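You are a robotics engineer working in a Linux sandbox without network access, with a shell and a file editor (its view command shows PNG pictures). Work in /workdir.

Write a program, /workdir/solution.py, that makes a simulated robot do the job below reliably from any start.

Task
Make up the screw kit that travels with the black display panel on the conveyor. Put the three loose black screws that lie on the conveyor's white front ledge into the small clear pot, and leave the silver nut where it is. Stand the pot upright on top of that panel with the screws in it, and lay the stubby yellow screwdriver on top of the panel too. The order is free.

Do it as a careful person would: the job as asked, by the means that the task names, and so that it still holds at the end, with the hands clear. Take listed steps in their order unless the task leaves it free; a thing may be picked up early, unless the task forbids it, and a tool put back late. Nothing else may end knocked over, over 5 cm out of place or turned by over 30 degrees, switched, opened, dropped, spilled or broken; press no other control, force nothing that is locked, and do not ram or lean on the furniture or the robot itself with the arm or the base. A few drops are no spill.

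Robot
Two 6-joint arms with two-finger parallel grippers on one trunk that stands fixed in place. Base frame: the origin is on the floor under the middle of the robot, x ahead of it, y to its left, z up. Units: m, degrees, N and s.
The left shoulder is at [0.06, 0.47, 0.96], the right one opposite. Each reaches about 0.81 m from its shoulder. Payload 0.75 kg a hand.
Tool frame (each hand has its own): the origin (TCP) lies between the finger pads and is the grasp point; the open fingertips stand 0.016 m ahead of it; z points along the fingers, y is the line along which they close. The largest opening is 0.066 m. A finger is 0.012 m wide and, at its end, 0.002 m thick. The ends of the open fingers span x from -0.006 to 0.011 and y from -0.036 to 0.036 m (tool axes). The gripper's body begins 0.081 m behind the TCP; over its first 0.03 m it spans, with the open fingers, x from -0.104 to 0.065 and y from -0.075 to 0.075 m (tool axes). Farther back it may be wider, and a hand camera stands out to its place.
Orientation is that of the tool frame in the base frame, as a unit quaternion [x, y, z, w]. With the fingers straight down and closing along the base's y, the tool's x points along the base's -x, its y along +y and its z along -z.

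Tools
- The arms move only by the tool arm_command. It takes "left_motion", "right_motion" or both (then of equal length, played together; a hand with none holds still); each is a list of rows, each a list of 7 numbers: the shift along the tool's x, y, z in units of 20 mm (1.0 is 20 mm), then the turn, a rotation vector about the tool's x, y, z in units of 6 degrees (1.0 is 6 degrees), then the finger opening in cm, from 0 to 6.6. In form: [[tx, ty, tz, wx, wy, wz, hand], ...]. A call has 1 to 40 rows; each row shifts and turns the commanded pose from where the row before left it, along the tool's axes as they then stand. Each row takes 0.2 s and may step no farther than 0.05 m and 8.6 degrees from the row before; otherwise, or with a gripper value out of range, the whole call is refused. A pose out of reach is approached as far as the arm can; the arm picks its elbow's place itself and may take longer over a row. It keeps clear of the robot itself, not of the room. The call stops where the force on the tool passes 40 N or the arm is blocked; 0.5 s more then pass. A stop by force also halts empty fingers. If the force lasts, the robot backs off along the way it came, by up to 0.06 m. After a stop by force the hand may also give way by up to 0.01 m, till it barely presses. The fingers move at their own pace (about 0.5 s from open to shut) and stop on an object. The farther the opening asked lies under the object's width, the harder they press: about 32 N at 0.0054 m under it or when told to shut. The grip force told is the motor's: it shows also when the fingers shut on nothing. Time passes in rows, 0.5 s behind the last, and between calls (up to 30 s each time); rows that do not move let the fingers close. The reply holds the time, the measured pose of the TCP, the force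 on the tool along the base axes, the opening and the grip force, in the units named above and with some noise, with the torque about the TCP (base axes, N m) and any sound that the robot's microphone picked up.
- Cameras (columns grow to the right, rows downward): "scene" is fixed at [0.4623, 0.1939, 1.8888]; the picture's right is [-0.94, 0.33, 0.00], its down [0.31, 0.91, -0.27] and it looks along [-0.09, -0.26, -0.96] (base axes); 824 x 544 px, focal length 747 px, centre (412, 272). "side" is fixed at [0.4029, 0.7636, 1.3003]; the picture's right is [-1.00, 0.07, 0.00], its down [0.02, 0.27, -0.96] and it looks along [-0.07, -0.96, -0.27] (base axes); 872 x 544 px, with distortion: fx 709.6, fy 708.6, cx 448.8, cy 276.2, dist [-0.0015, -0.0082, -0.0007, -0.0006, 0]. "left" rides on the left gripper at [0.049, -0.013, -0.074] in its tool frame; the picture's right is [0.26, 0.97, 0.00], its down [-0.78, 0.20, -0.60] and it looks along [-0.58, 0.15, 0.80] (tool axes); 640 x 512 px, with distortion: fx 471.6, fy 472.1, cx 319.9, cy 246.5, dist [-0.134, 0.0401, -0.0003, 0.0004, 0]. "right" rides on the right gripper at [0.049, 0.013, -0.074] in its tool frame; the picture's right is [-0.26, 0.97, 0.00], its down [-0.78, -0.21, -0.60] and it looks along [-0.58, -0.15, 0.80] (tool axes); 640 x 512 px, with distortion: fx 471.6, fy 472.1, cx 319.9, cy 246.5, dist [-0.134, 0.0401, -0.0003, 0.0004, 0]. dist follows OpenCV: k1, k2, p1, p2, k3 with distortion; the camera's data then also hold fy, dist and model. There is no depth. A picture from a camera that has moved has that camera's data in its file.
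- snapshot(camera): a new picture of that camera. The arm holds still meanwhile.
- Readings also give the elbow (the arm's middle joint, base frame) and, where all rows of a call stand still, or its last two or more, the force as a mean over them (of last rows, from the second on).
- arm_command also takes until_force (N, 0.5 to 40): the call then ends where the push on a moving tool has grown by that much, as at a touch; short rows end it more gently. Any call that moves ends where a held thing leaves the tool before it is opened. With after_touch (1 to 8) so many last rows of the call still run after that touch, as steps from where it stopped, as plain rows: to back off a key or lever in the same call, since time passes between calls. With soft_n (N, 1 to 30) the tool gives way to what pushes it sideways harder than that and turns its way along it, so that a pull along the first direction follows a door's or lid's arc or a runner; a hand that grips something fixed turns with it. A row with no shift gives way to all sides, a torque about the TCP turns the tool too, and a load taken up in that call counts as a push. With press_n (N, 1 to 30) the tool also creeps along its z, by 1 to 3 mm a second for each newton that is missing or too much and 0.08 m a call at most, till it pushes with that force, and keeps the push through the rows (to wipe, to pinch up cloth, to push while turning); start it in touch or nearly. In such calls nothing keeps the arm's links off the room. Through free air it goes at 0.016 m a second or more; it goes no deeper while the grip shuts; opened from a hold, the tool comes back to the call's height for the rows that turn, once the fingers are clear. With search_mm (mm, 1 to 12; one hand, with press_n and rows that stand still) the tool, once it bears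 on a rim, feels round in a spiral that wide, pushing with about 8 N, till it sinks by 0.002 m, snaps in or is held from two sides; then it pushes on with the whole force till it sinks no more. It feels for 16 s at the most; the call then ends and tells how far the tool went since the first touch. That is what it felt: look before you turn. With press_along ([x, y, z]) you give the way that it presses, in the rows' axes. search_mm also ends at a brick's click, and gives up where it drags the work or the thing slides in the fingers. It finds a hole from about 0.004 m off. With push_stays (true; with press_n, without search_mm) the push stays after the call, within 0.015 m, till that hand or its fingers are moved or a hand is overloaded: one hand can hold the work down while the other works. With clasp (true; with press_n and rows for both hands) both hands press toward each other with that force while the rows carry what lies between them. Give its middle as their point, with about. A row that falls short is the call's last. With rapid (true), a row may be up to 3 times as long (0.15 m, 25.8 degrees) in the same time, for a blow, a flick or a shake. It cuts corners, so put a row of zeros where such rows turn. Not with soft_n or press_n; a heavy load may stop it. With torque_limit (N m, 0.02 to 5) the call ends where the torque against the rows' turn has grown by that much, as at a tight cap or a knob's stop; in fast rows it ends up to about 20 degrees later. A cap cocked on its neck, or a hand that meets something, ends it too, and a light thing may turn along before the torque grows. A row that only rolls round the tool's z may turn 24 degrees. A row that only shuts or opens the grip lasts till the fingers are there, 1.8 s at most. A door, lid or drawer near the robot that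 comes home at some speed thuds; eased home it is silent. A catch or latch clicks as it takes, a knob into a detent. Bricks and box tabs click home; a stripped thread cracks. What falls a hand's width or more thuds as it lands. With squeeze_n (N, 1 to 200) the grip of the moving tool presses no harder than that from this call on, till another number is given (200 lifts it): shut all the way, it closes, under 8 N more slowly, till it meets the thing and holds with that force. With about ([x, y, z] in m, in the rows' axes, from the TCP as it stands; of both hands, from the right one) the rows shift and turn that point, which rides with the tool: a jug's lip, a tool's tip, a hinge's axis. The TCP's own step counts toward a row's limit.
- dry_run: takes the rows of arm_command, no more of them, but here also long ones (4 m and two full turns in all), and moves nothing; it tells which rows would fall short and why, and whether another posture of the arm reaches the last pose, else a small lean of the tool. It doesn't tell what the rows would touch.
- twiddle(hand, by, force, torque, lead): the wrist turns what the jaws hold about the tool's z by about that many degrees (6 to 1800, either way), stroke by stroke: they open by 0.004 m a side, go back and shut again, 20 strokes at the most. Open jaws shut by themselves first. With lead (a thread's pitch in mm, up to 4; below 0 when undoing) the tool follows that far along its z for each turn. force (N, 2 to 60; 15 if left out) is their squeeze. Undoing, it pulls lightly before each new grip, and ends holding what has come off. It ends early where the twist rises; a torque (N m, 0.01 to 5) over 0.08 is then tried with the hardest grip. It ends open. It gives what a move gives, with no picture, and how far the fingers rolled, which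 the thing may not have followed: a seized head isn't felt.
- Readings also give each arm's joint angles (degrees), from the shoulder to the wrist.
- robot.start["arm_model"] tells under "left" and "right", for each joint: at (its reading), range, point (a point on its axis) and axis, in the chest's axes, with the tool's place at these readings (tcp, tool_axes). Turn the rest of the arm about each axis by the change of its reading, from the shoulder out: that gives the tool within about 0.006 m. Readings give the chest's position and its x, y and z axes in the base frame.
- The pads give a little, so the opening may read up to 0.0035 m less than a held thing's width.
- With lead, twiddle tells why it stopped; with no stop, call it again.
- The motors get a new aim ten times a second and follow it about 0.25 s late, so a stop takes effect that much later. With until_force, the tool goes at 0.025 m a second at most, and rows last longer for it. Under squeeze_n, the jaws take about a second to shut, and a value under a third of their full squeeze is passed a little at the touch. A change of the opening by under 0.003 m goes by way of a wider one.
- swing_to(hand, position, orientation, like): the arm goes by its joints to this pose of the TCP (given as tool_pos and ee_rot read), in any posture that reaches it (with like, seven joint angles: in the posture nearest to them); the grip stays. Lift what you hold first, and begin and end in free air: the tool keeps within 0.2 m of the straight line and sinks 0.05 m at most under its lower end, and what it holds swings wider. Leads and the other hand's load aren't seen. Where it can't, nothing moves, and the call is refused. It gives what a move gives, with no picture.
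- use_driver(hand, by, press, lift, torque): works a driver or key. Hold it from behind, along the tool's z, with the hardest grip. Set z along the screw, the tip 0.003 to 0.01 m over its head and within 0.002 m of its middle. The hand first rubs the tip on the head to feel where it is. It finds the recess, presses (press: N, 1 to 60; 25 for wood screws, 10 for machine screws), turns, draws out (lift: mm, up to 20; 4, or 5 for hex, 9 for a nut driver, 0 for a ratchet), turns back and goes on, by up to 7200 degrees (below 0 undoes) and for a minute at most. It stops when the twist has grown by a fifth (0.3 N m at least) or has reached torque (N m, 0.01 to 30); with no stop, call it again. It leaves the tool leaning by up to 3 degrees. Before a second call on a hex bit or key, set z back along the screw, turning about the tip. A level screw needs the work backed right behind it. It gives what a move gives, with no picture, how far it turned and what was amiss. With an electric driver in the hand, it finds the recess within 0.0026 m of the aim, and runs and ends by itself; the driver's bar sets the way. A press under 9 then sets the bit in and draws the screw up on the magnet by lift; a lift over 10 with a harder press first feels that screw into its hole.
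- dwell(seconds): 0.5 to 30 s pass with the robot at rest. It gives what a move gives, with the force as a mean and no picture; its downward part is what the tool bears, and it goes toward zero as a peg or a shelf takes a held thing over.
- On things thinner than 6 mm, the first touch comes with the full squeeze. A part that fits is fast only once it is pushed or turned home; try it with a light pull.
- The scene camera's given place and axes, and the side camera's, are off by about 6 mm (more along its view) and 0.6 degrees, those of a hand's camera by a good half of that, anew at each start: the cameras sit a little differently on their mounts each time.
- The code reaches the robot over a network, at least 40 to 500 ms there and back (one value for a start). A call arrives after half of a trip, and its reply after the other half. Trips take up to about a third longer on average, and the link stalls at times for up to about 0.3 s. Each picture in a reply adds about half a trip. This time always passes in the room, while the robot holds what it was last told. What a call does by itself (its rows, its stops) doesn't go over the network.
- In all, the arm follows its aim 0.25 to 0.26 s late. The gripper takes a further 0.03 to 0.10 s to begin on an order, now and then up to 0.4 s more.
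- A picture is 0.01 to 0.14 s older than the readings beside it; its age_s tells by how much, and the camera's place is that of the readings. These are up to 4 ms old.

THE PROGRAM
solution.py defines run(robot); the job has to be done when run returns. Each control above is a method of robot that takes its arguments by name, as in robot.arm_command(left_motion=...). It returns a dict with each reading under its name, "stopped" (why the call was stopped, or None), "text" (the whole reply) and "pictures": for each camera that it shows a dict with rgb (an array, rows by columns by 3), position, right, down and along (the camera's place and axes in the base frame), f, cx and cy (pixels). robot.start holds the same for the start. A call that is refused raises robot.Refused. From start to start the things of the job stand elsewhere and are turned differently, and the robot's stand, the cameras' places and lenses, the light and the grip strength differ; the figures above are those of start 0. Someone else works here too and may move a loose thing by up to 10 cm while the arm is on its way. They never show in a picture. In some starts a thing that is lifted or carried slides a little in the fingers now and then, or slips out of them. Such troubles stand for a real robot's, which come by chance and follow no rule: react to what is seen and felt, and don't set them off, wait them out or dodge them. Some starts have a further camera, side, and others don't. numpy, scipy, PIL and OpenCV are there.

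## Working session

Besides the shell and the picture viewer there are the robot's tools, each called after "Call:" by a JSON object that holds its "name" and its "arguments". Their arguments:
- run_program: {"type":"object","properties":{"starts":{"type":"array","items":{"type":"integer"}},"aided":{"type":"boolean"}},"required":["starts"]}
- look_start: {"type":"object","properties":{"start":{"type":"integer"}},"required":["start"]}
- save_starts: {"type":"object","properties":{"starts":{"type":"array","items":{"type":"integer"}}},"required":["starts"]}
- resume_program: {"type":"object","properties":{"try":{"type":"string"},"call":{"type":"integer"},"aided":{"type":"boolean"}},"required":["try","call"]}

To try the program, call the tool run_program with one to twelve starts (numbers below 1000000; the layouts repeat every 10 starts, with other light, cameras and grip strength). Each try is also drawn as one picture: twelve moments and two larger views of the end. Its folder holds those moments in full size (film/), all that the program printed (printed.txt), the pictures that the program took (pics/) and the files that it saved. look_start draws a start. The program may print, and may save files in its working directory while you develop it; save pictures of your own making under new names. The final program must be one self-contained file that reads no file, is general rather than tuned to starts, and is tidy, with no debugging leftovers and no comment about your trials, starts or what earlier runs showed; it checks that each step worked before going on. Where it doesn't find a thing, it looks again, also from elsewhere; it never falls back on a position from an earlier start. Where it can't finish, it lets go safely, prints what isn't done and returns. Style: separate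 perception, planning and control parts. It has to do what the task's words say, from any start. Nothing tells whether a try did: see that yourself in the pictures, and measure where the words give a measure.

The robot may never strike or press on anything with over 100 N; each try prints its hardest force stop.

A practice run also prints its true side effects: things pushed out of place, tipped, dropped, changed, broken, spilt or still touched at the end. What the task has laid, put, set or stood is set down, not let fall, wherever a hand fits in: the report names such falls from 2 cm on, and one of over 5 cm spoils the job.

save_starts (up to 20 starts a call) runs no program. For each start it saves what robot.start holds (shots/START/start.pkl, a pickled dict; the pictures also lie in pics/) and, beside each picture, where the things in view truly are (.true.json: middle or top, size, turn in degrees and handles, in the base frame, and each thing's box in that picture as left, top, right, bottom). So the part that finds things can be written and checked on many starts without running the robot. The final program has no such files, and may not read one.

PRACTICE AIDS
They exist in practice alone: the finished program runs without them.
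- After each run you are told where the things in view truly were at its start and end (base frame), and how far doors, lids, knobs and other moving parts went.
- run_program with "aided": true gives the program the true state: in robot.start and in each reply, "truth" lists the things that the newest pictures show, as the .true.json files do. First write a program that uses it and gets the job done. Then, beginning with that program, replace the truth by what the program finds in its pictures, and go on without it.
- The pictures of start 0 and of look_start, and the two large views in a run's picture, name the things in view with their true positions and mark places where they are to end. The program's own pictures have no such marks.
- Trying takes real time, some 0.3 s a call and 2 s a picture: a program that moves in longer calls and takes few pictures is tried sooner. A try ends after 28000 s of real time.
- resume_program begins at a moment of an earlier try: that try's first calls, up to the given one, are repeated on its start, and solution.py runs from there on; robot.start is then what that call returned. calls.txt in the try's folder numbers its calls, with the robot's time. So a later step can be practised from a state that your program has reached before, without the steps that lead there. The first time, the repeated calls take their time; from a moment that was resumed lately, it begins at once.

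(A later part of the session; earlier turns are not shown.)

```bash
cd /workdir/dev && sh build.sh && wc -l src/*.py ../solution.py && cat build.sh && cat src/00_head.py src/10_perception.py
```

```text
    77 src/00_head.py
   391 src/10_perception.py
   339 src/20_planning.py
   214 src/30_control.py
   388 src/40_job.py
  1474 ../solution.py
  2883 total
cd /workdir/dev; cat src/*.py > sol.py; if [ "$1" = final ]; then cp sol.py ../solution.py; else cat sol.py devtail.py > ../solution.py; fi
"""Make up the screw kit: three screws into the pot, pot and screwdriver onto the panel.

The fixed camera maps the conveyor. Every grasp and every release is then steered by the
hand's own camera, which is calibrated on the fingertips, because the motors' readings
are too coarse for a screw. Lengths are in metres and angles in radians.
"""
from collections import Counter
from dataclasses import dataclass, replace
from itertools import combinations, product

import cv2
import numpy as np
from scipy import ndimage
from scipy.optimize import least_squares
from scipy.spatial.transform import Rotation

DEG = np.pi / 180
UP = np.array([0.0, 0.0, 1.0])

SCREW, POT, DRIVER = "screw", "pot", "screwdriver"

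# Nominal sizes of the furniture and of the things; heights are confirmed by touch.
LEDGE_Z, LEDGE_WIDTH = 0.900, 0.130
PANEL_Z, PANEL_HUMP_Z, PANEL_LENGTH, PANEL_WIDTH = 1.021, 1.050, 0.452, 0.206
SCREEN_LENGTH, SCREEN_WIDTH, FRAME_WIDTH = 0.232, 0.182, 0.012
POT_HEIGHT, POT_RIM_RADIUS, POT_FOOT_RADIUS, CONTENT_DEPTH = 0.030, 0.0189, 0.0161, 0.022
SCREW_COUNT, SCREW_LENGTH, SCREW_AXIS_HEIGHT = 3, 0.020, 0.0035
HANDLE_RADIUS, HANDLE_SETBACK, COLLAR_WIDTH, DRIVER_TIP_REACH = 0.0165, 0.005, 0.022, 0.070

# The gripper in its tool frame. A finger section is (z, least x, greatest x, inner y, outer y),
# with y counted outward from the edge of the gap.
FULL_GAP = 0.066
FINGERTIP = np.array([0.0025, 0.0, 0.016])
FINGER_SECTIONS = np.array([[0.016, -0.0025, 0.0075, 0.0000, 0.002],
                            [-0.004, -0.0100, 0.0145, 0.0015, 0.008],
                            [-0.024, -0.0175, 0.0215, 0.0030, 0.017],
                            [-0.045, -0.0260, 0.0300, 0.0045, 0.021],
                            [-0.060, -0.0260, 0.0300, 0.0055, 0.022]])


def turn(vector):
    """The rotation matrix of a rotation vector (or of many)."""
    return Rotation.from_rotvec(vector).as_matrix()


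def rotation_vector(matrix):
    return Rotation.from_matrix(matrix).as_rotvec()


def heading(angle):
    """The level unit vector at that angle from the base's x."""
    return np.stack([np.cos(angle), np.sin(angle), np.zeros_like(angle)], axis=-1)


def bearing(vector):
    return np.arctan2(vector[..., 1], vector[..., 0])


def wrapped(angle, period=2 * np.pi):
    return (angle + period / 2) % period - period / 2


def apart(a, b):
    """The distance of two points as seen from above."""
    return np.linalg.norm((a - b)[..., :2], axis=-1)


def at_height(point, z):
    return np.array([point[0], point[1], z])


def finger_corners(gap, side):
    """Corner points of one finger (side is 1 or -1) in the tool frame."""
    return np.array([[x, side * (gap / 2 + y), z] for z, x0, x1, y0, y1 in FINGER_SECTIONS
                     for x in (x0, x1) for y in (y0, y1)])


# ======================================================================== perception

def is_panel(floor):
    return floor > (LEDGE_Z + PANEL_Z) / 2


@dataclass(eq=False)
class Thing:
    """A loose thing: a point on it, the height of what bears it, and the way its tip points."""
    kind: str
    point: np.ndarray
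    floor: float
    angle: float = 0.0

    @property
    def spine(self):
        """Points along the thing's length; only the screwdriver needs more than one."""
        reaches = np.linspace(-0.02, DRIVER_TIP_REACH, 7) if self.kind == DRIVER else [0.0]
        return np.array([self.point + reach * heading(self.angle) for reach in reaches])

    def set_on(self, spot):
        """The same thing, borne at that point of a surface."""
        return replace(self, point=spot + (self.point[2] - self.floor) * UP, floor=spot[2])

    def surroundings(self, reach):
        return Patch(at_height(self.point, self.floor), reach, reach)


@dataclass
class Patch:
    """A level rectangle of a surface; `half_x` runs along the heading `angle`."""
    centre: np.ndarray
    half_x: float
    half_y: float
    angle: float = 0.0

    def grid(self, step, height=0.0, margin=0.0):
        return level_grid(self.centre + height * UP, self.half_x + margin, self.half_y + margin,
                          step, self.angle)

    def shifted(self, offset):
        return replace(self, centre=self.centre + offset)

    def inset(self, points):
        """How far points lie within the rectangle's edge."""
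        local = abs((points - self.centre) @ turn(self.angle * UP))
        return np.minimum(self.half_x - local[..., 0], self.half_y - local[..., 1])


class View:
    """A picture together with its camera; `blind` marks pixels that the fingers cover."""

    def __init__(self, picture, origin=None, axes=None):
        self.rgb = np.asarray(picture["rgb"], np.float32)
        self.origin = np.asarray(picture["position"], float) if origin is None else origin
        self.axes = camera_axes(picture) if axes is None else axes
        self.focal = np.array([picture["f"], picture.get("fy", picture["f"])])
        self.centre = np.array([picture["cx"], picture["cy"]])
        self.distortion = np.asarray(picture.get("dist", np.zeros(5)), float)
        self.grey = self.rgb.mean(2)
        self.dark = 0.4 * np.percentile(self.grey, 92)
        self.blind = np.zeros(self.grey.shape, np.uint8)

    def project(self, points):
        local = (points - self.origin) @ self.axes
        depth = np.maximum(local[..., 2], 1e-3)
        x, y = local[..., 0] / depth, local[..., 1] / depth
        k1, k2, p1, p2, k3 = self.distortion
        r2 = np.minimum(x * x + y * y, 1.5)
        radial = 1 + r2 * (k1 + r2 * (k2 + r2 * k3))
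        bent = np.stack([x * radial + 2 * p1 * x * y + p2 * (r2 + 2 * x * x),
                         y * radial + 2 * p2 * x * y + p1 * (r2 + 2 * y * y)], axis=-1)
        return np.clip(bent * self.focal + self.centre, -3000, 3000).astype(np.float32)

    def hide(self, corners):
        """Mark the dark body that lies within these corners as blocking the sight."""
        body = np.zeros_like(self.blind)
        cv2.fillConvexPoly(body, cv2.convexHull(self.project(corners).astype(np.int32)), 1)
        labels, count = ndimage.label(body & (self.grey < 1.35 * self.dark))
        if count:
            body = labels == 1 + np.argmax(np.bincount(labels.ravel())[1:])
            self.blind |= cv2.dilate(body.astype(np.uint8), np.ones((5, 5), np.uint8))

    def sample(self, points, image=None):
        """The picture's values at a 2-d array of points, and which of them are in sight."""
        pixels = self.project(points)
        values = cv2.remap(self.rgb if image is None else image, pixels, None, cv2.INTER_LINEAR,
                           borderMode=cv2.BORDER_REPLICATE)
        hidden = cv2.remap(self.blind, pixels, None, cv2.INTER_NEAREST, borderValue=1)
        return values, hidden == 0

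    def in_line(self, point, z):
        """The point of that height that lies on the same line of sight."""
        return point + (point - self.origin) * (z - point[2]) / (point - self.origin)[2]

    def pixel_size(self, point):
        return np.linalg.norm(point - self.origin) / self.focal[0]


def camera_axes(picture):
    axes = np.column_stack([picture["right"], picture["down"], picture["along"]])
    return Rotation.from_matrix(axes).as_matrix()


def level_grid(centre, half_x, half_y, step, angle=0.0):
    """Points of a level plane; rows run along the heading `angle`, columns across it."""
    a = np.arange(-round(half_x / step), round(half_x / step) + 1) * step
    b = np.arange(-round(half_y / step), round(half_y / step) + 1) * step
    return (centre + a[:, None, None] * heading(angle)
            + b[None, :, None] * heading(angle + np.pi / 2))


def blobs(mask, least_pixels):
    """The connected parts of a mask, each as (window, mask within the window)."""
    labels, _ = ndimage.label(mask, np.ones((3, 3)))
    for number, box in enumerate(ndimage.find_objects(labels), 1):
        if np.count_nonzero(labels[box] == number) >= least_pixels:
            pad = max(part.stop - part.start for part in box) // 2 + 3
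            window = tuple(slice(max(part.start - pad, 0), part.stop + pad) for part in box)
            yield window, labels[window] == number


def long_axis(points):
    return np.linalg.svd(points - points.mean(0), full_matrices=False)[2][0]


def find_fingertips(view, gap):
    """The inner front corners of both fingertips, in a view given in the tool frame."""
    corners = []
    for side in (1, -1):
        expected = np.array([FINGER_SECTIONS[0, 2], side * gap / 2, FINGERTIP[2]])
        grid = level_grid(expected, 0.014, 0.014, 0.0001)
        grey = view.sample(grid)[0].mean(2)
        black, white = np.percentile(grey, [2, 85])
        parts = [grid[window][part] for window, part in blobs(grey < (black + white) / 2, 1000)]
        if not parts or black > 0.5 * white:
            return None
        outward = np.array([-1.0, side, 0.0])
        finger = max(parts, key=lambda points: (points @ outward).max())
        corners.append(finger[np.argmin(finger @ outward)])
    span = corners[0] - corners[1]
    if abs(span[1] / gap - 1) > 0.13 or abs(span[0] / gap) > 0.035:
        return None
    return np.array(corners)


def is_screw_shaped(along, across, area):
    """Whether a spot has a screw's size and, unlike a nut, is slender with one wider end."""
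    length, width = np.ptp(along), np.ptp(across)
    return (0.016 < length < 0.028 and 0.005 < width < 0.014
            and area < 0.7 * length * width and along.std() > 2.1 * across.std())


def find_screws(view, patch):
    """Black screws on a lighter ground; the point is the middle of the screw's length.

    From close by a second, lighter shade is tried as well, since a head may gleam.
    """
    pixel = view.pixel_size(patch.centre)
    step = np.clip(pixel / 2, 0.00025, 0.0006)
    grid = patch.grid(step, SCREW_AXIS_HEIGHT, SCREW_LENGTH)
    colour, in_sight = view.sample(grid)
    grey = colour.mean(2)
    span = np.ones((int(0.022 / step),) * 2, np.uint8)
    ground = cv2.morphologyEx(cv2.blur(grey, (7, 7)), cv2.MORPH_CLOSE, span)
    shade = grey / np.maximum(ground, 1)
    bright = 0.5 * np.percentile(ground, 90)
    blacks = [ndimage.binary_fill_holes((shade < limit) & in_sight)
              for limit in ([0.5] if pixel > 0.0008 else [0.33, 0.45])]
    screws = []
    for window, part in (blob for black in blacks for blob in blobs(black, 45e-6 / step ** 2)):
        distance = ndimage.distance_transform_edt(~part) * step
        ring = (distance > 0.002) & (distance < 0.004) & in_sight[window]
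        if not in_sight[window][distance < 1.5 * step].all() or not ring.any():
            continue
        points = grid[window][part]
        axis = long_axis(points)
        along, across = (points - points.mean(0)) @ axis, points @ np.cross(UP, axis)
        if (is_screw_shaped(along, across, len(points) * step ** 2)
                and np.percentile(shade[window][part], 40) < 0.38
                and np.percentile(grey[window][ring], 35) > bright
                and all(apart(points.mean(0), screw.point) > 0.007 for screw in screws)):
            middle = (along.max() + along.min()) / 2
            head_first = across[along < middle].std() > across[along > middle].std()
            screws.append(Thing(SCREW, points.mean(0) + middle * axis, patch.centre[2],
                                bearing(axis if head_first else -axis)))
    return [screw for screw in screws if patch.inset(screw.point) > 0]


def pot_outline(view, rims, normals):
    """Where the outline of a pot with each rim centre lies, along each outward normal."""
    drop = view.origin[2] - rims[:, 2:]
    shrink = drop / (drop + POT_HEIGHT)
    feet = rims + (1 - shrink) * (view.origin - rims) * [1, 1, 0]
    rim = rims[:, None] + POT_RIM_RADIUS * normals
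    foot = feet[:, None] + POT_FOOT_RADIUS * shrink[:, None] * normals
    return np.where(((rim - foot) * normals).sum(2, keepdims=True) > 0, rim, foot)


def pot_scores(view, grey, rims, reach, filled):
    """For each rim centre, the share of the outline in sight that shows a sharp step in brightness.

    The step is taken over `reach` to either side, and must exceed the change just beyond the
    outline and along it. A `filled` pot must also be black inside.
    """
    normals = heading(np.linspace(0, 2 * np.pi, 48, endpoint=False))
    outline = pot_outline(view, rims, normals)
    (inner, inner_seen), (outer, outer_seen), (beyond, _) = (
        view.sample(outline + offset * reach * normals, grey) for offset in (-1, 1, 3))
    ahead, behind = (view.sample(outline + offset * reach * np.cross(UP, normals), grey)[0]
                     for offset in (1, -1))
    unrest = np.maximum(abs(np.log(beyond / outer)), 1.3 * abs(np.log(ahead / behind)))
    step = np.clip((abs(np.log(outer / inner)) - unrest) / 0.03, -0.3, 1) * (inner > view.dark)
    seen = inner_seen & outer_seen
    if filled:
        wall = np.median(inner, axis=1, keepdims=True)
        content = view.sample(rims[:, None] + 0.006 * normals - CONTENT_DEPTH * UP, grey)[0]
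        step *= (content < 0.5 * wall).mean(1, keepdims=True) > 0.15
        step *= abs(inner - wall) < 0.25 * wall
    else:
        step = np.where(inner < outer, step, np.minimum(step, 0.8)) * (outer > view.dark)
        seen = seen * np.where(outer > view.dark, 1.0, 0.4)
    return (step * seen).sum(1) / np.maximum(seen.sum(1), 0.45 * len(normals))


def find_pot(view, patch, taken=()):
    """The upright pot, by its faint outline, clear of `taken`; the point is its rim's centre.

    The screen mirrors lights that may pass for a pot, so there its screws must show as well.
    """
    grey = cv2.GaussianBlur(view.grey, (0, 0), 0.8) + 5
    pixel, filled = view.pixel_size(patch.centre + POT_HEIGHT * UP), is_panel(patch.centre[2])
    rims = patch.grid(0.002, POT_HEIGHT).reshape(-1, 3)
    for point in taken:
        rims = rims[apart(rims, point) > POT_RIM_RADIUS]
    coarse = np.concatenate([pot_scores(view, grey, part, max(0.002, 1.5 * pixel), filled)
                             for part in np.array_split(rims, 8)])
    near = []
    for _ in range(3):
        distance = apart(rims, rims[np.argmax(coarse)])
        seed = rims[(distance < 0.005) & (coarse > coarse.max() - 0.1)].mean(0)
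        coarse[distance < 0.005] = -1
        near += [level_grid(view.in_line(seed, z), 0.0036, 0.0036, 0.0003).reshape(-1, 3)
                 for z in seed[2] + np.linspace(-0.014, 0.010, 13)]
    near = np.vstack(near)
    fine = pot_scores(view, grey, near, max(0.0005, 1.5 * pixel), filled)
    if fine.max() < (0.62 if patch.half_y > 0.02 else 0.52):
        return []
    best = (fine > fine.max() - 0.03) & (apart(near, near[np.argmax(fine)]) < 0.006)
    return [Thing(POT, view.in_line(near[best].mean(0), rims[0, 2]), patch.centre[2])]


def find_driver(view, patch):
    """The screwdriver, by the two yellow ends of its handle; the point is in its thickest part."""
    step = 0.0006
    grid = patch.grid(step, HANDLE_RADIUS, 0.04)
    colour, in_sight = view.sample(grid)
    red, green, blue = np.moveaxis(cv2.blur(colour, (3, 3)), -1, 0)
    yellow = (blue < 0.72 * green) & (green > 0.68 * red) & (green < 1.1 * red) & (red > 70)
    spots = [grid[window][part] for window, part in blobs(yellow & in_sight, 12e-6 / step ** 2)]
    for ends in combinations(sorted(spots, key=len, reverse=True)[:8], 2):
        first, second = (end.mean(0) for end in ends)
        middle, angle = (first + second) / 2, bearing(second - first)
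        if 0.028 < apart(first, second) < 0.056 and is_handle(view, ends, middle, angle):
            tip_end = max(ends, key=lambda end: tip_signs(view, middle, end))
            angle = bearing(tip_end.mean(0) - middle)
            return [Thing(DRIVER, middle - HANDLE_SETBACK * heading(angle), patch.centre[2], angle)]
    return []


def is_handle(view, ends, middle, angle):
    """Whether two yellow spots have the size of the handle's ends, with a dark grip between."""
    lengths = [np.ptp(end @ heading(angle)) for end in ends]
    widths = [np.ptp(end @ heading(angle + np.pi / 2)) for end in ends]
    grip, in_sight = view.sample(level_grid(middle, 0.005, 0.008, 0.001, angle))
    yellow = view.sample(np.vstack(ends)[None, ::5])[0]
    stretch = np.linalg.norm(view.origin - middle) / (view.origin - middle)[2]
    return (in_sight.all() and np.median(grip.max(2)) < 0.6 * np.median(yellow.max(2))
            and min(widths) > 0.012 and 0.022 < max(widths) < 0.044 * stretch
            and max(lengths) < 0.027 * stretch)


def tip_signs(view, handle, end):
    """What speaks for the tip being at this end: the collar's width, and a thin line beyond."""
    angle = bearing(end.mean(0) - handle)
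    strip = level_grid(handle + 0.05 * heading(angle), 0.012, 0.016, 0.001, angle)
    grey = view.sample(strip)[0].mean(2)
    left, line, right = grey[:, :-12], grey[:, 6:-6], grey[:, 12:]
    contrast = (abs(2 * line - left - right) - abs(left - right)).max(1).mean()
    return contrast / 60 - abs(np.ptp(end @ heading(angle + np.pi / 2)) - COLLAR_WIDTH) / 0.006


FINDERS = {SCREW: find_screws, POT: find_pot, DRIVER: find_driver}


def find_things(view, patch):
    """All loose things on a patch, without screws in the pot and parts of the screwdriver."""
    drivers = find_driver(view, patch)
    taken = [point for driver in drivers for point in driver.spine]
    pots = find_pot(view, patch, taken)
    taken += [pot.point - depth * UP for pot in pots for depth in (0.0, CONTENT_DEPTH)]
    return drivers + pots + [screw for screw in find_screws(view, patch) if all(
        apart(view.in_line(screw.point, point[2]), point) > POT_FOOT_RADIUS for point in taken)]


def black_area_in(view, pot):
    """How much of the pot's floor the screws cover, in a view from straight above."""
    step = 0.00025
    grid = level_grid(pot.point - CONTENT_DEPTH * UP, POT_RIM_RADIUS, POT_RIM_RADIUS, step)
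    grey, radius = view.sample(grid)[0].mean(2), apart(grid, pot.point)
    wall = np.median(grey[(radius > POT_FOOT_RADIUS) & (radius < POT_RIM_RADIUS)])
    return np.count_nonzero((grey < 0.5 * wall) & (radius < POT_FOOT_RADIUS)) * step ** 2


@dataclass
class Conveyor:
    """The ledge, the panel and its screen. Their x leads from the ledge to the panel."""
    ledge: Patch
    panel: Patch
    screen: Patch

    @property
    def inward(self):
        return heading(self.ledge.angle)

    def shifted(self, offset):
        return Conveyor(*(patch.shifted(offset) for patch in (self.ledge, self.panel, self.screen)))

    def ledge_at(self, y):
        """The point of the ledge's middle line that has this y."""
        lengthwise = np.cross(UP, self.inward)
        return self.ledge.centre + lengthwise * (y - self.ledge.centre[1]) / lengthwise[1]


def find_ledge(view):
    """The middle and the heading of the first white band ahead of the robot.

    Its front part counts most, since the panel may hide the rest.
    """
    step, best = 0.002, None
    width = round(LEDGE_WIDTH / step)
    for angle in np.arange(-15, 15.1, 0.5) * DEG:
        grid = level_grid(np.array([0.38, 0.0, LEDGE_Z]), 0.24, 0.4, step, angle)[:, ::4]
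        colour, in_sight = view.sample(grid)
        profile = (colour.min(2) * in_sight).sum(1) / np.maximum(in_sight.sum(1), 10)
        strips = np.lib.stride_tricks.sliding_window_view(profile, width + 7)
        band = (strips[:, 3:width // 3].min(1) + strips[:, 3:width - 4].min(1)) / 2
        rise = band - (strips[:, 0] + strips[:, width - 2:].min(1)) / 2
        front = np.argmax(rise)
        if best is None or rise[front] > best[0]:
            middle = grid[front].mean(0) + (1.5 * step + LEDGE_WIDTH / 2) * heading(angle)
            best = rise[front], middle, angle
    return best[1:] if best[0] > 30 else None


def find_conveyor(view):
    """The ledge, and behind it the black panel with the lighter screen in its frame."""
    ledge = find_ledge(view)
    if ledge is None:
        return None
    middle, angle = ledge
    step = 0.002
    grid = level_grid(at_height(middle + 0.2 * heading(angle), PANEL_Z), 0.17, 0.6, step, angle)
    colour, in_sight = view.sample(grid)
    light = colour.max(2)
    dark = light < 0.36 * np.percentile(light[in_sight], 90)
    darkness = (np.where(dark, 1, -1) * in_sight).astype(np.float32)
    x, y, _ = np.moveaxis(level_grid(np.zeros(3), PANEL_WIDTH / 2 + 0.01,
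                                     PANEL_LENGTH / 2 + 0.01, step), -1, 0)
    body = (abs(x) < PANEL_WIDTH / 2) & (abs(y) < PANEL_LENGTH / 2)
    best = None
    for side in (1, -1):
        offset = side * ((PANEL_LENGTH - SCREEN_LENGTH) / 2 - FRAME_WIDTH)
        screen = (abs(x) < SCREEN_WIDTH / 2) & (abs(y - offset) < SCREEN_LENGTH / 2)
        frame = body & ~screen & (side * (y - offset) > -SCREEN_LENGTH / 2)
        pattern = np.select([frame, body & ~screen], [4, 1], -1).astype(np.float32)
        weight = cv2.matchTemplate(abs(darkness), abs(pattern), cv2.TM_CCORR)
        match = (cv2.matchTemplate(darkness, pattern, cv2.TM_CCORR)
                 / np.maximum(weight, 0.6 * abs(pattern).sum()))
        row, column = np.unravel_index(np.argmax(match), match.shape)
        score = match[row, column]
        if best is None or score > best[0]:
            panel = grid[row + pattern.shape[0] // 2, column + pattern.shape[1] // 2]
            best = score, panel, panel + offset * heading(angle + np.pi / 2)
    if best[0] < 0.5:
        return None
    return Conveyor(Patch(middle, LEDGE_WIDTH / 2, 0.5, angle),
                    Patch(best[1], PANEL_WIDTH / 2, PANEL_LENGTH / 2, angle),
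                    Patch(best[2], SCREEN_WIDTH / 2, SCREEN_LENGTH / 2, angle))
```

```bash
cd /workdir/dev && cat src/20_planning.py src/30_control.py
```

```text
# ========================================================================== planning

WRIST_BEHIND_TCP, ARM_LENGTH = 0.200, 0.606
EASY_REACH, FULL_REACH, UTMOST_REACH = 0.560, 0.590, 0.595
LEAST_TWIST = 15 * DEG
OPEN_GAP = {SCREW: 0.020, POT: 0.054, DRIVER: 0.054}
SHANK_SHIFT = 0.0035
DROP_DEPTH = 0.007
SIGHT = np.array([-0.46, 0.0, 0.89])
SWIVELS = np.arange(0, 360, 15) * DEG


@dataclass(frozen=True)
class Attitude:
    """How a hand is turned. Each angle may also be an array, for many candidates at once.

    With all three at zero the fingers point down and the hand's camera is on the side away
    from the robot. Pitch tips the fingers toward the camera's side, roll along their line
    of closing, and yaw turns the whole about the vertical, which keeps a load level.
    """
    yaw: float
    pitch: float = 0.0
    roll: float = 0.0

    @property
    def angles(self):
        return np.stack([self.yaw, self.pitch, self.roll], axis=-1)

    @property
    def axes(self):
        return Rotation.from_euler("ZYX", self.angles * [1, -1, 1] + [0, 0, np.pi]).as_matrix()

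    def swivelled(self, swivels):
        return Attitude(self.yaw + swivels, self.pitch + 0 * swivels, self.roll + 0 * swivels)

    @staticmethod
    def of(axes):
        yaw, pitch, roll = Rotation.from_matrix(axes).as_euler("ZYX")
        return Attitude(yaw, -pitch, wrapped(roll - np.pi))

    @staticmethod
    def grid(yaws, pitches, rolls):
        """All combinations of these angles, given in degrees."""
        return Attitude(*(part.ravel() * DEG for part in np.meshgrid(yaws, pitches, rolls)))


@dataclass
class Choice:
    """The best pose for a step, and what it costs; an infinite cost means that none will do."""
    cost: float = np.inf
    tcp: np.ndarray = None
    attitude: Attitude = None
    twist: float = None


def box_distance(centre, half_sizes, angle):
    axes = turn(angle * UP)

    def distance(points):
        excess = abs((points - centre) @ axes) - half_sizes
        return np.linalg.norm(np.maximum(excess, 0), axis=-1) + np.minimum(excess.max(-1), 0)
    return distance


def rod_distance(start, end, radius):
    line = end - start

    def distance(points):
        share = np.clip((points - start) @ line / (line @ line), 0, 1)
        return np.linalg.norm(points - start - share[..., None] * line, axis=-1) - radius
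    return distance


def post_distance(top, radius):
    def distance(points):
        side, above = apart(points, top) - radius, points[..., 2] - top[2]
        return np.where((side > 0) & (above > 0), np.hypot(side, above), np.maximum(side, above))
    return distance


def shapes_of(thing):
    """Distance functions of a thing, with a margin; a screw is too low to be in a hand's way."""
    if thing.kind == DRIVER:
        axis = heading(thing.angle)
        return [rod_distance(thing.point - 0.008 * axis, thing.point + 0.018 * axis, 0.022),
                rod_distance(thing.point, thing.point + DRIVER_TIP_REACH * axis, 0.008)]
    if thing.kind == POT:
        return [post_distance(thing.point + 0.005 * UP, POT_RIM_RADIUS + 0.009)]
    return []


@dataclass
class Layout:
    """What is known to be where."""
    conveyor: Conveyor
    things: list

    def every(self, kind):
        return [thing for thing in self.things if thing.kind == kind]

    def the(self, kind):
        return next(iter(self.every(kind)), None)

    def shift(self, offset):
        self.conveyor = self.conveyor.shifted(offset)
        self.things = [replace(thing, point=thing.point + offset) for thing in self.things]

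    def take_over(self, seen):
        """Put newly seen things in the place of what was known of them."""
        self.things = seen + [old for old in self.things if not any(
            new.kind == old.kind and (new.kind != SCREW or apart(new.point, old.point) < 0.015)
            for new in seen)]

    def obstacles(self, besides=None):
        """Distance functions of all that a hand must keep off, each with a margin."""
        ledge, panel, screen = self.conveyor.ledge, self.conveyor.panel, self.conveyor.screen
        pallet = ledge.centre + (ledge.half_x + 0.15) * self.conveyor.inward
        hump = at_height(panel.centre - 1.45 * (screen.centre - panel.centre), PANEL_HUMP_Z)
        boxes = [(pallet, [0.15, 2.0, 0.025]), (hump - 0.1 * UP, [panel.half_x, 0.09, 0.1]),
                 (panel.centre - 0.1 * UP, [panel.half_x + 0.012, panel.half_y + 0.03, 0.102])]
        return ([box_distance(centre, half_sizes, ledge.angle) for centre, half_sizes in boxes]
                + [shape for thing in self.things if thing.kind != besides
                   for shape in shapes_of(thing)])


def hand_points(gap):
    """Points on the fingers, their rail, the camera and its bracket, in the tool frame."""
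    def block(xs, ys, zs):
        return np.stack(np.meshgrid(xs, ys, zs), axis=-1).reshape(-1, 3)
    fingers = [finger_corners(gap, side) for side in (1, -1)]
    between = [(corners[4:] + corners[:-4]) / 2 for corners in fingers]
    return np.vstack(fingers + between + [
        block([-0.028, 0.022], np.linspace(-0.075, 0.075, 5), [-0.075, -0.105]),
        block([0.040, 0.068], [-0.028, 0.028], [-0.070, -0.100]),
        block([-0.070, -0.108], [-0.024, 0.024], [-0.100, -0.145])])


def wrist_posture(shoulder, tcp, axes):
    """The line from the shoulder to the wrist, and the last joint's turn from its dead spot."""
    arm = tcp - WRIST_BEHIND_TCP * axes[..., 2] - shoulder
    reach = np.linalg.norm(arm, axis=-1, keepdims=True)
    slope = np.arcsin(arm[..., 2:] / reach) - np.arccos(np.minimum(reach / ARM_LENGTH, 1))
    forearm = np.cos(slope) * heading(bearing(arm)) + np.sin(slope) * UP
    return arm, bearing(np.einsum("...i,...ij->...j", forearm, axes)) % (2 * np.pi)


def within_reach(shoulder, tcp, axes):
    """The TCP, drawn level toward the shoulder as far as the arm's length demands."""
    arm = wrist_posture(shoulder, tcp, axes)[0]
    excess = np.hypot(*arm[:2]) - np.sqrt(UTMOST_REACH ** 2 - arm[2] ** 2)
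    return tcp - max(excess, 0) * heading(bearing(arm))


def sight_slant(attitude):
    """The angle from the vertical under which the camera sees the fingertips."""
    return np.arccos(np.clip(-(attitude.axes @ SIGHT)[..., 2], -1, 1))


def lean_costs(attitudes, easy_pitch, easy_roll):
    return (attitudes.pitch / (easy_pitch * DEG)) ** 2 + (attitudes.roll / (easy_roll * DEG)) ** 2


def total_cost(choices):
    return sum(choice.cost for choice in choices)


def tip_to_tcp(tip, attitude):
    return tip - attitude.axes @ FINGERTIP


def tcp_through(point, attitude, depth):
    """The TCP that has the fingers' middle line through a point and their tips `depth` under it."""
    along = attitude.axes[..., 2]
    return tip_to_tcp(point - np.asarray(depth)[..., None] * along / along[..., 2:], attitude)


def grip_tcp(thing, attitude):
    """The TCP for gripping a thing. For a screw the fingertips stand beside its shank."""
    if thing.kind == POT:
        return tcp_through(thing.point - 0.008 * UP, attitude, 0.013)
    low_corner = (0.005 * abs(np.sin(attitude.pitch))
                  + OPEN_GAP[thing.kind] / 2 * abs(np.sin(attitude.roll)))
    if thing.kind == DRIVER:
        return tcp_through(thing.point, attitude, HANDLE_RADIUS - np.maximum(low_corner, 0.006))
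    return tcp_through(thing.point + SHANK_SHIFT * heading(thing.angle), attitude,
                       SCREW_AXIS_HEIGHT - low_corner)


def dip_offset(attitude, gap, screw_middle, depth):
    """Where the fingertips go, from the rim's centre, so that fingers and screw clear the wall.

    `screw_middle` is how far the screw's middle lies from the fingertips along the tool's x.
    """
    axes, reach = attitude.axes, SCREW_LENGTH / 2 + 0.001
    outline = [axes @ [screw_middle + end * reach, side * 0.004, -SCREW_AXIS_HEIGHT]
               for end in (1, -1) for side in (1, -1)]
    for side in (1, -1):
        corners = (finger_corners(gap, side) - FINGERTIP) @ axes.T
        for low, high in zip(corners[:4], corners[4:8]):
            outline.append(low + (high - low) * (depth - low[2]) / (high[2] - low[2]))
    shifts = level_grid(-depth * UP, 0.012, 0.012, 0.00025).reshape(-1, 3)
    widest = apart(shifts[:, None], -np.array(outline)).max(1)
    return shifts[np.argmin(widest)]


def viewpoint(point, attitude, height):
    """The TCP from which the camera sees a point between the fingertips, these at that height."""
    sight = attitude.axes @ SIGHT
    return tip_to_tcp(point + sight * (height - point[2]) / sight[..., 2:], attitude)


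def carried(thing, start, end):
    """Where a thing gets to when the hand that holds it goes level from one pose to another."""
    swivel = end.attitude.yaw - start.attitude.yaw
    return replace(thing, point=end.tcp + turn(swivel * UP) @ (thing.point - start.tcp),
                   floor=thing.floor + end.tcp[2] - start.tcp[2], angle=thing.angle + swivel)


def place_for(conveyor, kind):
    """The patch where a thing belongs; the screwdriver keeps to one end, away from the pot."""
    screen = conveyor.screen
    if kind != DRIVER:
        return screen
    shift = 0.66 * (screen.centre - conveyor.panel.centre)
    return replace(screen.shifted(shift), half_y=screen.half_y - np.linalg.norm(shift))


@dataclass
class Planner:
    """Chooses poses for one arm. With a `twist`, they lie within a short turn of the wrist."""
    shoulder: np.ndarray
    layout: Layout
    twist: float = None

    def after(self, choice):
        return replace(self, twist=choice.twist)

    def best(self, tcp, attitudes, costs, gap, headroom, besides=None):
        """The pose that is least awkward for reach, for the wrist's range, for room and for sight.

        `headroom` is the height by which the hand must be able to rise from there, and `besides`
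        the kind of thing that it may touch.
        """
        axes = attitudes.axes
        tcp = np.broadcast_to(tcp, (len(axes), 3))
        arm, twist = wrist_posture(self.shoulder, tcp, axes)
        reach, from_stop = np.linalg.norm(arm + headroom * UP, axis=1), abs(wrapped(twist))
        turning = 0 * twist if self.twist is None else abs(twist - self.twist)
        local = hand_points(gap)
        points = tcp[:, None] + local @ axes.transpose(0, 2, 1)
        above_ledge = np.where(local[:, 2] < -0.02, points[..., 2] - LEDGE_Z, 1.0)
        room = np.min([distance(points) for distance in self.layout.obstacles(besides)]
                      + [above_ledge], axis=0)
        room = (room - 0.07 * np.linalg.norm(local - FINGERTIP, axis=1)).min(1)
        slant = sight_slant(attitudes)
        costs = (costs + 40 * np.maximum(reach - EASY_REACH, 0) + 300 * np.maximum(0.005 - room, 0)
                 + 3 * np.maximum(slant - 25 * DEG, 0)
                 + 2 * np.maximum(2 * LEAST_TWIST - from_stop, 0) + 0.3 * turning)
        costs[(reach > FULL_REACH) | (room < -0.003) | (slant > 55 * DEG)
              | (from_stop < LEAST_TWIST) | (turning > 130 * DEG)] = np.inf
        index = np.argmin(costs)
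        return Choice(costs[index], tcp[index], Attitude(*attitudes.angles[index]), twist[index])

    def look(self, point, height):
        """The pose for looking down on a point as straight as can be."""
        attitudes = Attitude.grid(np.arange(-90, 91, 15), np.arange(15, 61, 4), [0])
        return self.best(viewpoint(point, attitudes, height), attitudes,
                         3 * sight_slant(attitudes) + 0.3 * abs(attitudes.yaw), FULL_GAP, 0.0)

    def grips(self, thing):
        """The best grips on a thing, one for each pitch and each way round, the cheapest first."""
        if thing.kind == POT:
            outward = bearing(thing.point - self.shoulder) / DEG
            yaws, rolls = outward + np.arange(0, 360, 10).reshape(2, -1), [0]
        else:
            skews = np.arange(-30, 31, 10) if thing.kind == SCREW else np.arange(-20, 21, 5)
            yaws, rolls = thing.angle / DEG + np.add.outer([0, 180], skews), np.arange(-24, 25, 4)
        choices = []
        for way, pitch in product(yaws, np.arange(-30, 43, 6)):
            attitudes = Attitude.grid(way, [pitch], rolls)
            costs = lean_costs(attitudes, 20 if thing.kind == SCREW else 35, 9)
            if thing.kind != POT:
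                costs += (wrapped(attitudes.yaw - thing.angle, np.pi) / (10 * DEG)) ** 2
            choices.append(self.best(grip_tcp(thing, attitudes), attitudes, costs,
                                     OPEN_GAP[thing.kind], 0.07, thing.kind))
        return sorted(choices, key=lambda choice: choice.cost)

    def screw_drop(self):
        """The pose for dipping the fingertips into the pot."""
        attitudes = Attitude.grid(SWIVELS / DEG, np.arange(-12, 25, 4), np.arange(-16, 17, 4))
        return self.best(tcp_through(self.layout.the(POT).point, attitudes, DROP_DEPTH), attitudes,
                         lean_costs(attitudes, 20, 14), 0.01, 0.04, POT)

    def setting_down(self, thing, grip, patch):
        """The pose for setting a thing, held as in `grip`, on the best spot of a patch."""
        attitudes = grip.attitude.swivelled(SWIVELS)
        others = [point for other in self.layout.things if other is not thing
                  for point in other.spine]
        choices = []
        for spot in patch.grid(0.02, margin=-0.035).reshape(-1, 3):
            there = replace(thing.set_on(spot), angle=thing.angle + SWIVELS)
            inset = patch.inset(there.spine).min(0)
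            free = np.min([apart(there.spine, point).min(0) for point in others] + [inset + 1], 0)
            costs = 40 * (max(0.07 - patch.inset(spot), 0) + np.maximum(0.03 - inset, 0)
                          + np.maximum(0.085 - free, 0))
            costs[(inset < 0.005) | (free < 0.045)] = np.inf
            choices.append(self.best(grip_tcp(there, attitudes), attitudes, costs,
                                     OPEN_GAP[thing.kind], 0.04, thing.kind))
        return min(choices, key=lambda choice: choice.cost)

    def move(self, thing, patch):
        """A grip and the release that goes with it: on a patch, or without one in the pot."""
        best = Choice(), Choice()
        for grip in self.grips(thing):
            if grip.cost < total_cost(best):
                then = self.after(grip)
                release = then.setting_down(thing, grip, patch) if patch else then.screw_drop()
                best = min(best, (grip, release), key=total_cost)
        return best

    def way(self, thing, grip, end):
        """Poses that lead toward the TCP `end`: low along the ledge, and up before the panel."""
        low = grip.tcp[2] + 0.048
        way = [(at_height(grip.tcp, low), grip.attitude)]
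        if end[2] > PANEL_Z:
            conveyor = self.layout.conveyor
            ahead = ((replace(thing, angle=thing.angle + SWIVELS).spine - thing.point)
                     @ conveyor.inward).max(0)
            feet = [self.after(grip).best(
                at_height(conveyor.ledge_at(y), low)
                + np.minimum(0.04 - ahead, inset)[:, None] * conveyor.inward,
                grip.attitude.swivelled(SWIVELS), 30 * abs(inset) + 10 * abs(y - end[1]),
                OPEN_GAP[thing.kind], end[2] - low, thing.kind)
                for inset, y in product((0.0, -0.02), (end[1], grip.tcp[1]))]
            foot = min(feet, key=lambda choice: choice.cost)
            way += [(foot.tcp, foot.attitude), (at_height(foot.tcp, end[2]), foot.attitude)]
        return way


# =========================================================================== control

ROW_SHIFT_UNIT, ROW_TURN_UNIT, ROW_SECONDS, MOST_ROWS = 0.02, 6 * DEG, 0.2, 40
USUAL_FRICTION, MOST_FRICTION = 8.0, 13.0
MOST_SLACK = np.array([1.0, 3.6, 2.4, 1.2, 1.2, 1.4]) * DEG


class Setback(Exception):
    """A step did not work; the job looks anew and goes on from what it sees."""


class Linkage:
    """The kinematics of one arm, from the model that the robot gives."""
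    MOVING = [0, 1, 3, 4, 5, 6]

    def __init__(self, start, side):
        model = start["arm_model"][side]
        chest, chest_axes = np.array(start["chest position"]), np.array(start["chest axes"])
        self.points = chest + np.array(model["point"])[self.MOVING] @ chest_axes
        axes = np.array(model["axis"])[self.MOVING] @ chest_axes
        self.axes = axes / np.linalg.norm(axes, axis=1, keepdims=True)
        self.home = np.array(model["at"])[self.MOVING] * DEG
        self.limits = np.array(model["range"])[self.MOVING].T * DEG
        self.tcp = chest + np.array(model["tcp"]) @ chest_axes
        self.tool = Rotation.from_matrix((np.array(model["tool_axes"]) @ chest_axes).T).as_matrix()
        self.shoulder = self.points[1]

    def forward(self, joints):
        """The TCP, the tool's axes and the Jacobian at these joint angles."""
        rotation, shift, axes, points = np.eye(3), np.zeros(3), [], []
        for axis, point, step in zip(self.axes, self.points,
                                     turn(self.axes * (joints - self.home)[:, None])):
            axes.append(rotation @ axis)
            points.append(rotation @ point + shift)
            rotation = rotation @ step
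            shift = points[-1] - rotation @ point
        tcp = rotation @ self.tcp + shift
        return tcp, rotation @ self.tool, np.hstack([np.cross(axes, tcp - points), axes]).T

    def inverse(self, tcp, axes, joints):
        """The joint angles for a pose, near the given ones."""
        for _ in range(25):
            now, now_axes, jacobian = self.forward(joints)
            error = np.concatenate([tcp - now, rotation_vector(axes @ now_axes.T)])
            if abs(error).max() < 1e-5:
                return joints
            step = np.linalg.solve(jacobian.T @ jacobian + 1e-6 * np.eye(6), jacobian.T @ error)
            joints = joints + step * min(1, 0.3 / abs(step).max())
        raise Setback("a pose is out of reach")


class Arm:
    """One arm, with its gripper and its camera.

    A joint only starts to move once its command leads it by some slack. The slack of each
    joint in each direction is learnt from the readings and added to every command.
    """

    def __init__(self, robot, side):
        self.robot, self.side = robot, side
        self.linkage = Linkage(robot.start, side)
        self.slack = np.array([[-0.2, -1.2, -0.8, -0.1, -0.45, -0.25],
                               [0.2, 0.5, 0.45, 0.1, 0.35, 0.25]]) * DEG
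        self.opening, self.knocks = FULL_GAP, 0
        self.read(robot.start)
        self.command = self.joints
        self.told_mount = self.mount = self.mount_in(robot.start["pictures"][side])

    def read(self, reply):
        def value(name):
            return np.array(reply[f"{self.side}_{name}"], float)
        self.tcp = value("tool_pos")
        self.axes = Rotation.from_quat(value("ee_rot")).as_matrix()
        self.gap, self.force = float(value("finger_gap")), value("wrist_force")
        self.joints = self.linkage.inverse(self.tcp, self.axes,
                                           value("joint angles")[Linkage.MOVING] * DEG)

    @property
    def tip(self):
        return self.tcp + self.axes @ FINGERTIP

    @property
    def twist(self):
        return wrist_posture(self.linkage.shoulder, self.tcp, self.axes)[1]

    # ---- the camera

    def picture(self):
        return self.robot.snapshot(camera=self.side)["pictures"][self.side]

    def mount_in(self, picture):
        """The camera's place and axes in the tool frame, as the robot tells them."""
        return (picture["position"] - self.tcp) @ self.axes, self.axes.T @ camera_axes(picture)

    def measure_mount(self):
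        """Where the camera truly sits, from the open fingertips against a white ground."""
        picture = self.picture()
        self.read(self.robot.dwell(seconds=0.5))
        origin, axes = self.told_mount = self.mount_in(picture)
        corners = find_fingertips(View(picture, origin, axes), self.gap)
        if corners is None:
            return None
        span = corners[0] - corners[1]
        twist = turn((np.pi / 2 - bearing(span)) * UP)
        middle = np.array([FINGER_SECTIONS[0, 2], 0.0, FINGERTIP[2]])
        scale = self.gap / np.linalg.norm(span)
        return middle + scale * twist @ (origin - corners.mean(0)), twist @ axes

    def look(self):
        """A view from the hand; its told place also brings the tool's pose up to date."""
        picture = self.picture()
        self.axes = camera_axes(picture) @ self.told_mount[1].T
        self.tcp = picture["position"] - self.axes @ self.told_mount[0]
        self.joints = self.linkage.inverse(self.tcp, self.axes, self.joints)
        view = View(picture, self.tcp + self.axes @ self.mount[0], self.axes @ self.mount[1])
        for side in (1, -1):
            view.hide(self.tcp + finger_corners(self.gap, side) @ self.axes.T)
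        return view

    # ---- moving

    def rows_to(self, command):
        """Rows that take the commanded pose to that of these joint angles."""
        (tcp, axes, _), (end, end_axes, _) = map(self.linkage.forward, (self.command, command))
        shift, rotation = (end - tcp) @ axes, rotation_vector(axes.T @ end_axes)
        count = 1 + int(max(np.linalg.norm(shift) / 0.048, np.linalg.norm(rotation) / (8 * DEG)))
        self.command = command
        return [np.concatenate([shift @ turn(rotation * k / count) / count / ROW_SHIFT_UNIT,
                                rotation / count / ROW_TURN_UNIT,
                                [round(self.opening * 100, 3)]]).tolist() for k in range(count)]

    def send(self, rows, **options):
        for first in range(0, len(rows), MOST_ROWS):
            reply = self.robot.arm_command(**{f"{self.side}_motion": rows[first:first + MOST_ROWS]},
                                           **options)
            self.read(reply)
            if reply["stopped"]:
                self.command = self.joints
                self.knocks += "left the tool" not in reply["stopped"]
                raise Setback(f"the {self.side} arm was {reply['stopped']}")

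    def unwound(self, tcp, attitude):
        """An attitude's angles, with the yaw counted within the wrist's range."""
        arm, twist = wrist_posture(self.linkage.shoulder, tcp, attitude.axes)
        about = bearing(arm) + twist
        return replace(attitude, yaw=about + wrapped(attitude.yaw - about)).angles

    def move(self, tcp, attitude=None, speed=0.15, rest=1):
        """Go along a straight line, and learn the slack from where the joints come to rest."""
        first = self.unwound(self.tcp, Attitude.of(self.axes))
        last = first if attitude is None else self.unwound(tcp, attitude)
        count = 1 + int(max(np.linalg.norm(tcp - self.tcp) / (ROW_SECONDS * speed),
                            np.linalg.norm(last - first) / (7 * DEG)))
        path = [self.joints]
        for share in np.arange(1, count + 1) / count:
            axes = Attitude(*(first + share * (last - first))).axes
            point = within_reach(self.linkage.shoulder, self.tcp + share * (tcp - self.tcp), axes)
            path.append(self.linkage.inverse(point, axes, path[-1]))
        low, high = self.linkage.limits
        if ((path[-1] < low + DEG) | (path[-1] > high - DEG)).any():
            raise Setback("a pose is beyond a joint's range")
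        lead, ways, rows = self.command - self.joints, np.zeros(6), []
        for before, after in zip(path, path[1:]):
            ways = np.where(abs(after - before) * count > 0.04 * DEG, np.sign(after - before), ways)
            lead = np.select([ways < 0, ways > 0], self.slack, lead)
            if not rows:
                rows += self.rows_to(before + lead)
            rows += self.rows_to(after + lead)
        self.send(rows + self.rows_to(self.command) * rest)
        lead = np.clip(self.command - self.joints, -MOST_SLACK, MOST_SLACK)
        self.slack = np.where([ways < 0, ways > 0], lead, self.slack)

    def settle(self, tcp, attitude, tolerance=0.0012, speed=0.08):
        """Go to a pose, and correct until the readings agree with it."""
        for attempt in range(4):
            askew = np.linalg.norm(rotation_vector(self.axes.T @ attitude.axes)) > 1.5 * DEG
            off = apart(self.tcp, tcp) > tolerance or abs(self.tcp[2] - tcp[2]) > 2 * tolerance
            if not (askew or off):
                return
            self.move(tcp, attitude if askew else None, speed)
            if self.tcp[2] > tcp[2] + 0.004 and self.force[2] > MOST_FRICTION:
                self.knocks += 1
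                raise Setback(f"the {self.side} hand has come down on something")
        if np.linalg.norm(self.tcp - tcp) > 0.012:
            raise Setback(f"the {self.side} hand does not get to where it is sent")

    def touch_down(self, tcp, keep_touch=False):
        """Sink in small steps to about that TCP, till the hand is borne; then ease off."""
        slack, stalled = self.slack, 0
        self.move(at_height(tcp, min(tcp[2] + 0.004, self.tcp[2] - 0.003)), speed=0.03)
        self.slack = slack
        step = np.linalg.solve(self.linkage.forward(self.joints)[2], [0, 0, -0.002, 0, 0, 0])
        while stalled < (2 if self.force[2] > USUAL_FRICTION else 4):
            before = self.tcp[2]
            if before < tcp[2] - 0.012:
                raise Setback("no surface is felt where one should be")
            self.send(self.rows_to(self.command + step))
            stalled = stalled + 1 if before - self.tcp[2] < 0.0007 else 0
        self.send(self.rows_to(self.command - (stalled - keep_touch) * step))

    def set_fingers(self, opening, squeeze=200):
        self.opening = float(np.clip(opening, 0, FULL_GAP))
        self.send(self.rows_to(self.command) * 2, squeeze_n=squeeze)

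    def anchor(self):
        """In free air, tie the commanded pose to a known one again."""
        joints = self.joints
        self.read(self.robot.swing_to(
            hand=self.side, position=self.tcp.tolist(),
            orientation=Rotation.from_matrix(self.axes).as_quat().tolist(),
            like=(np.insert(joints, 2, 0) / DEG).tolist()))
        self.command = joints
```

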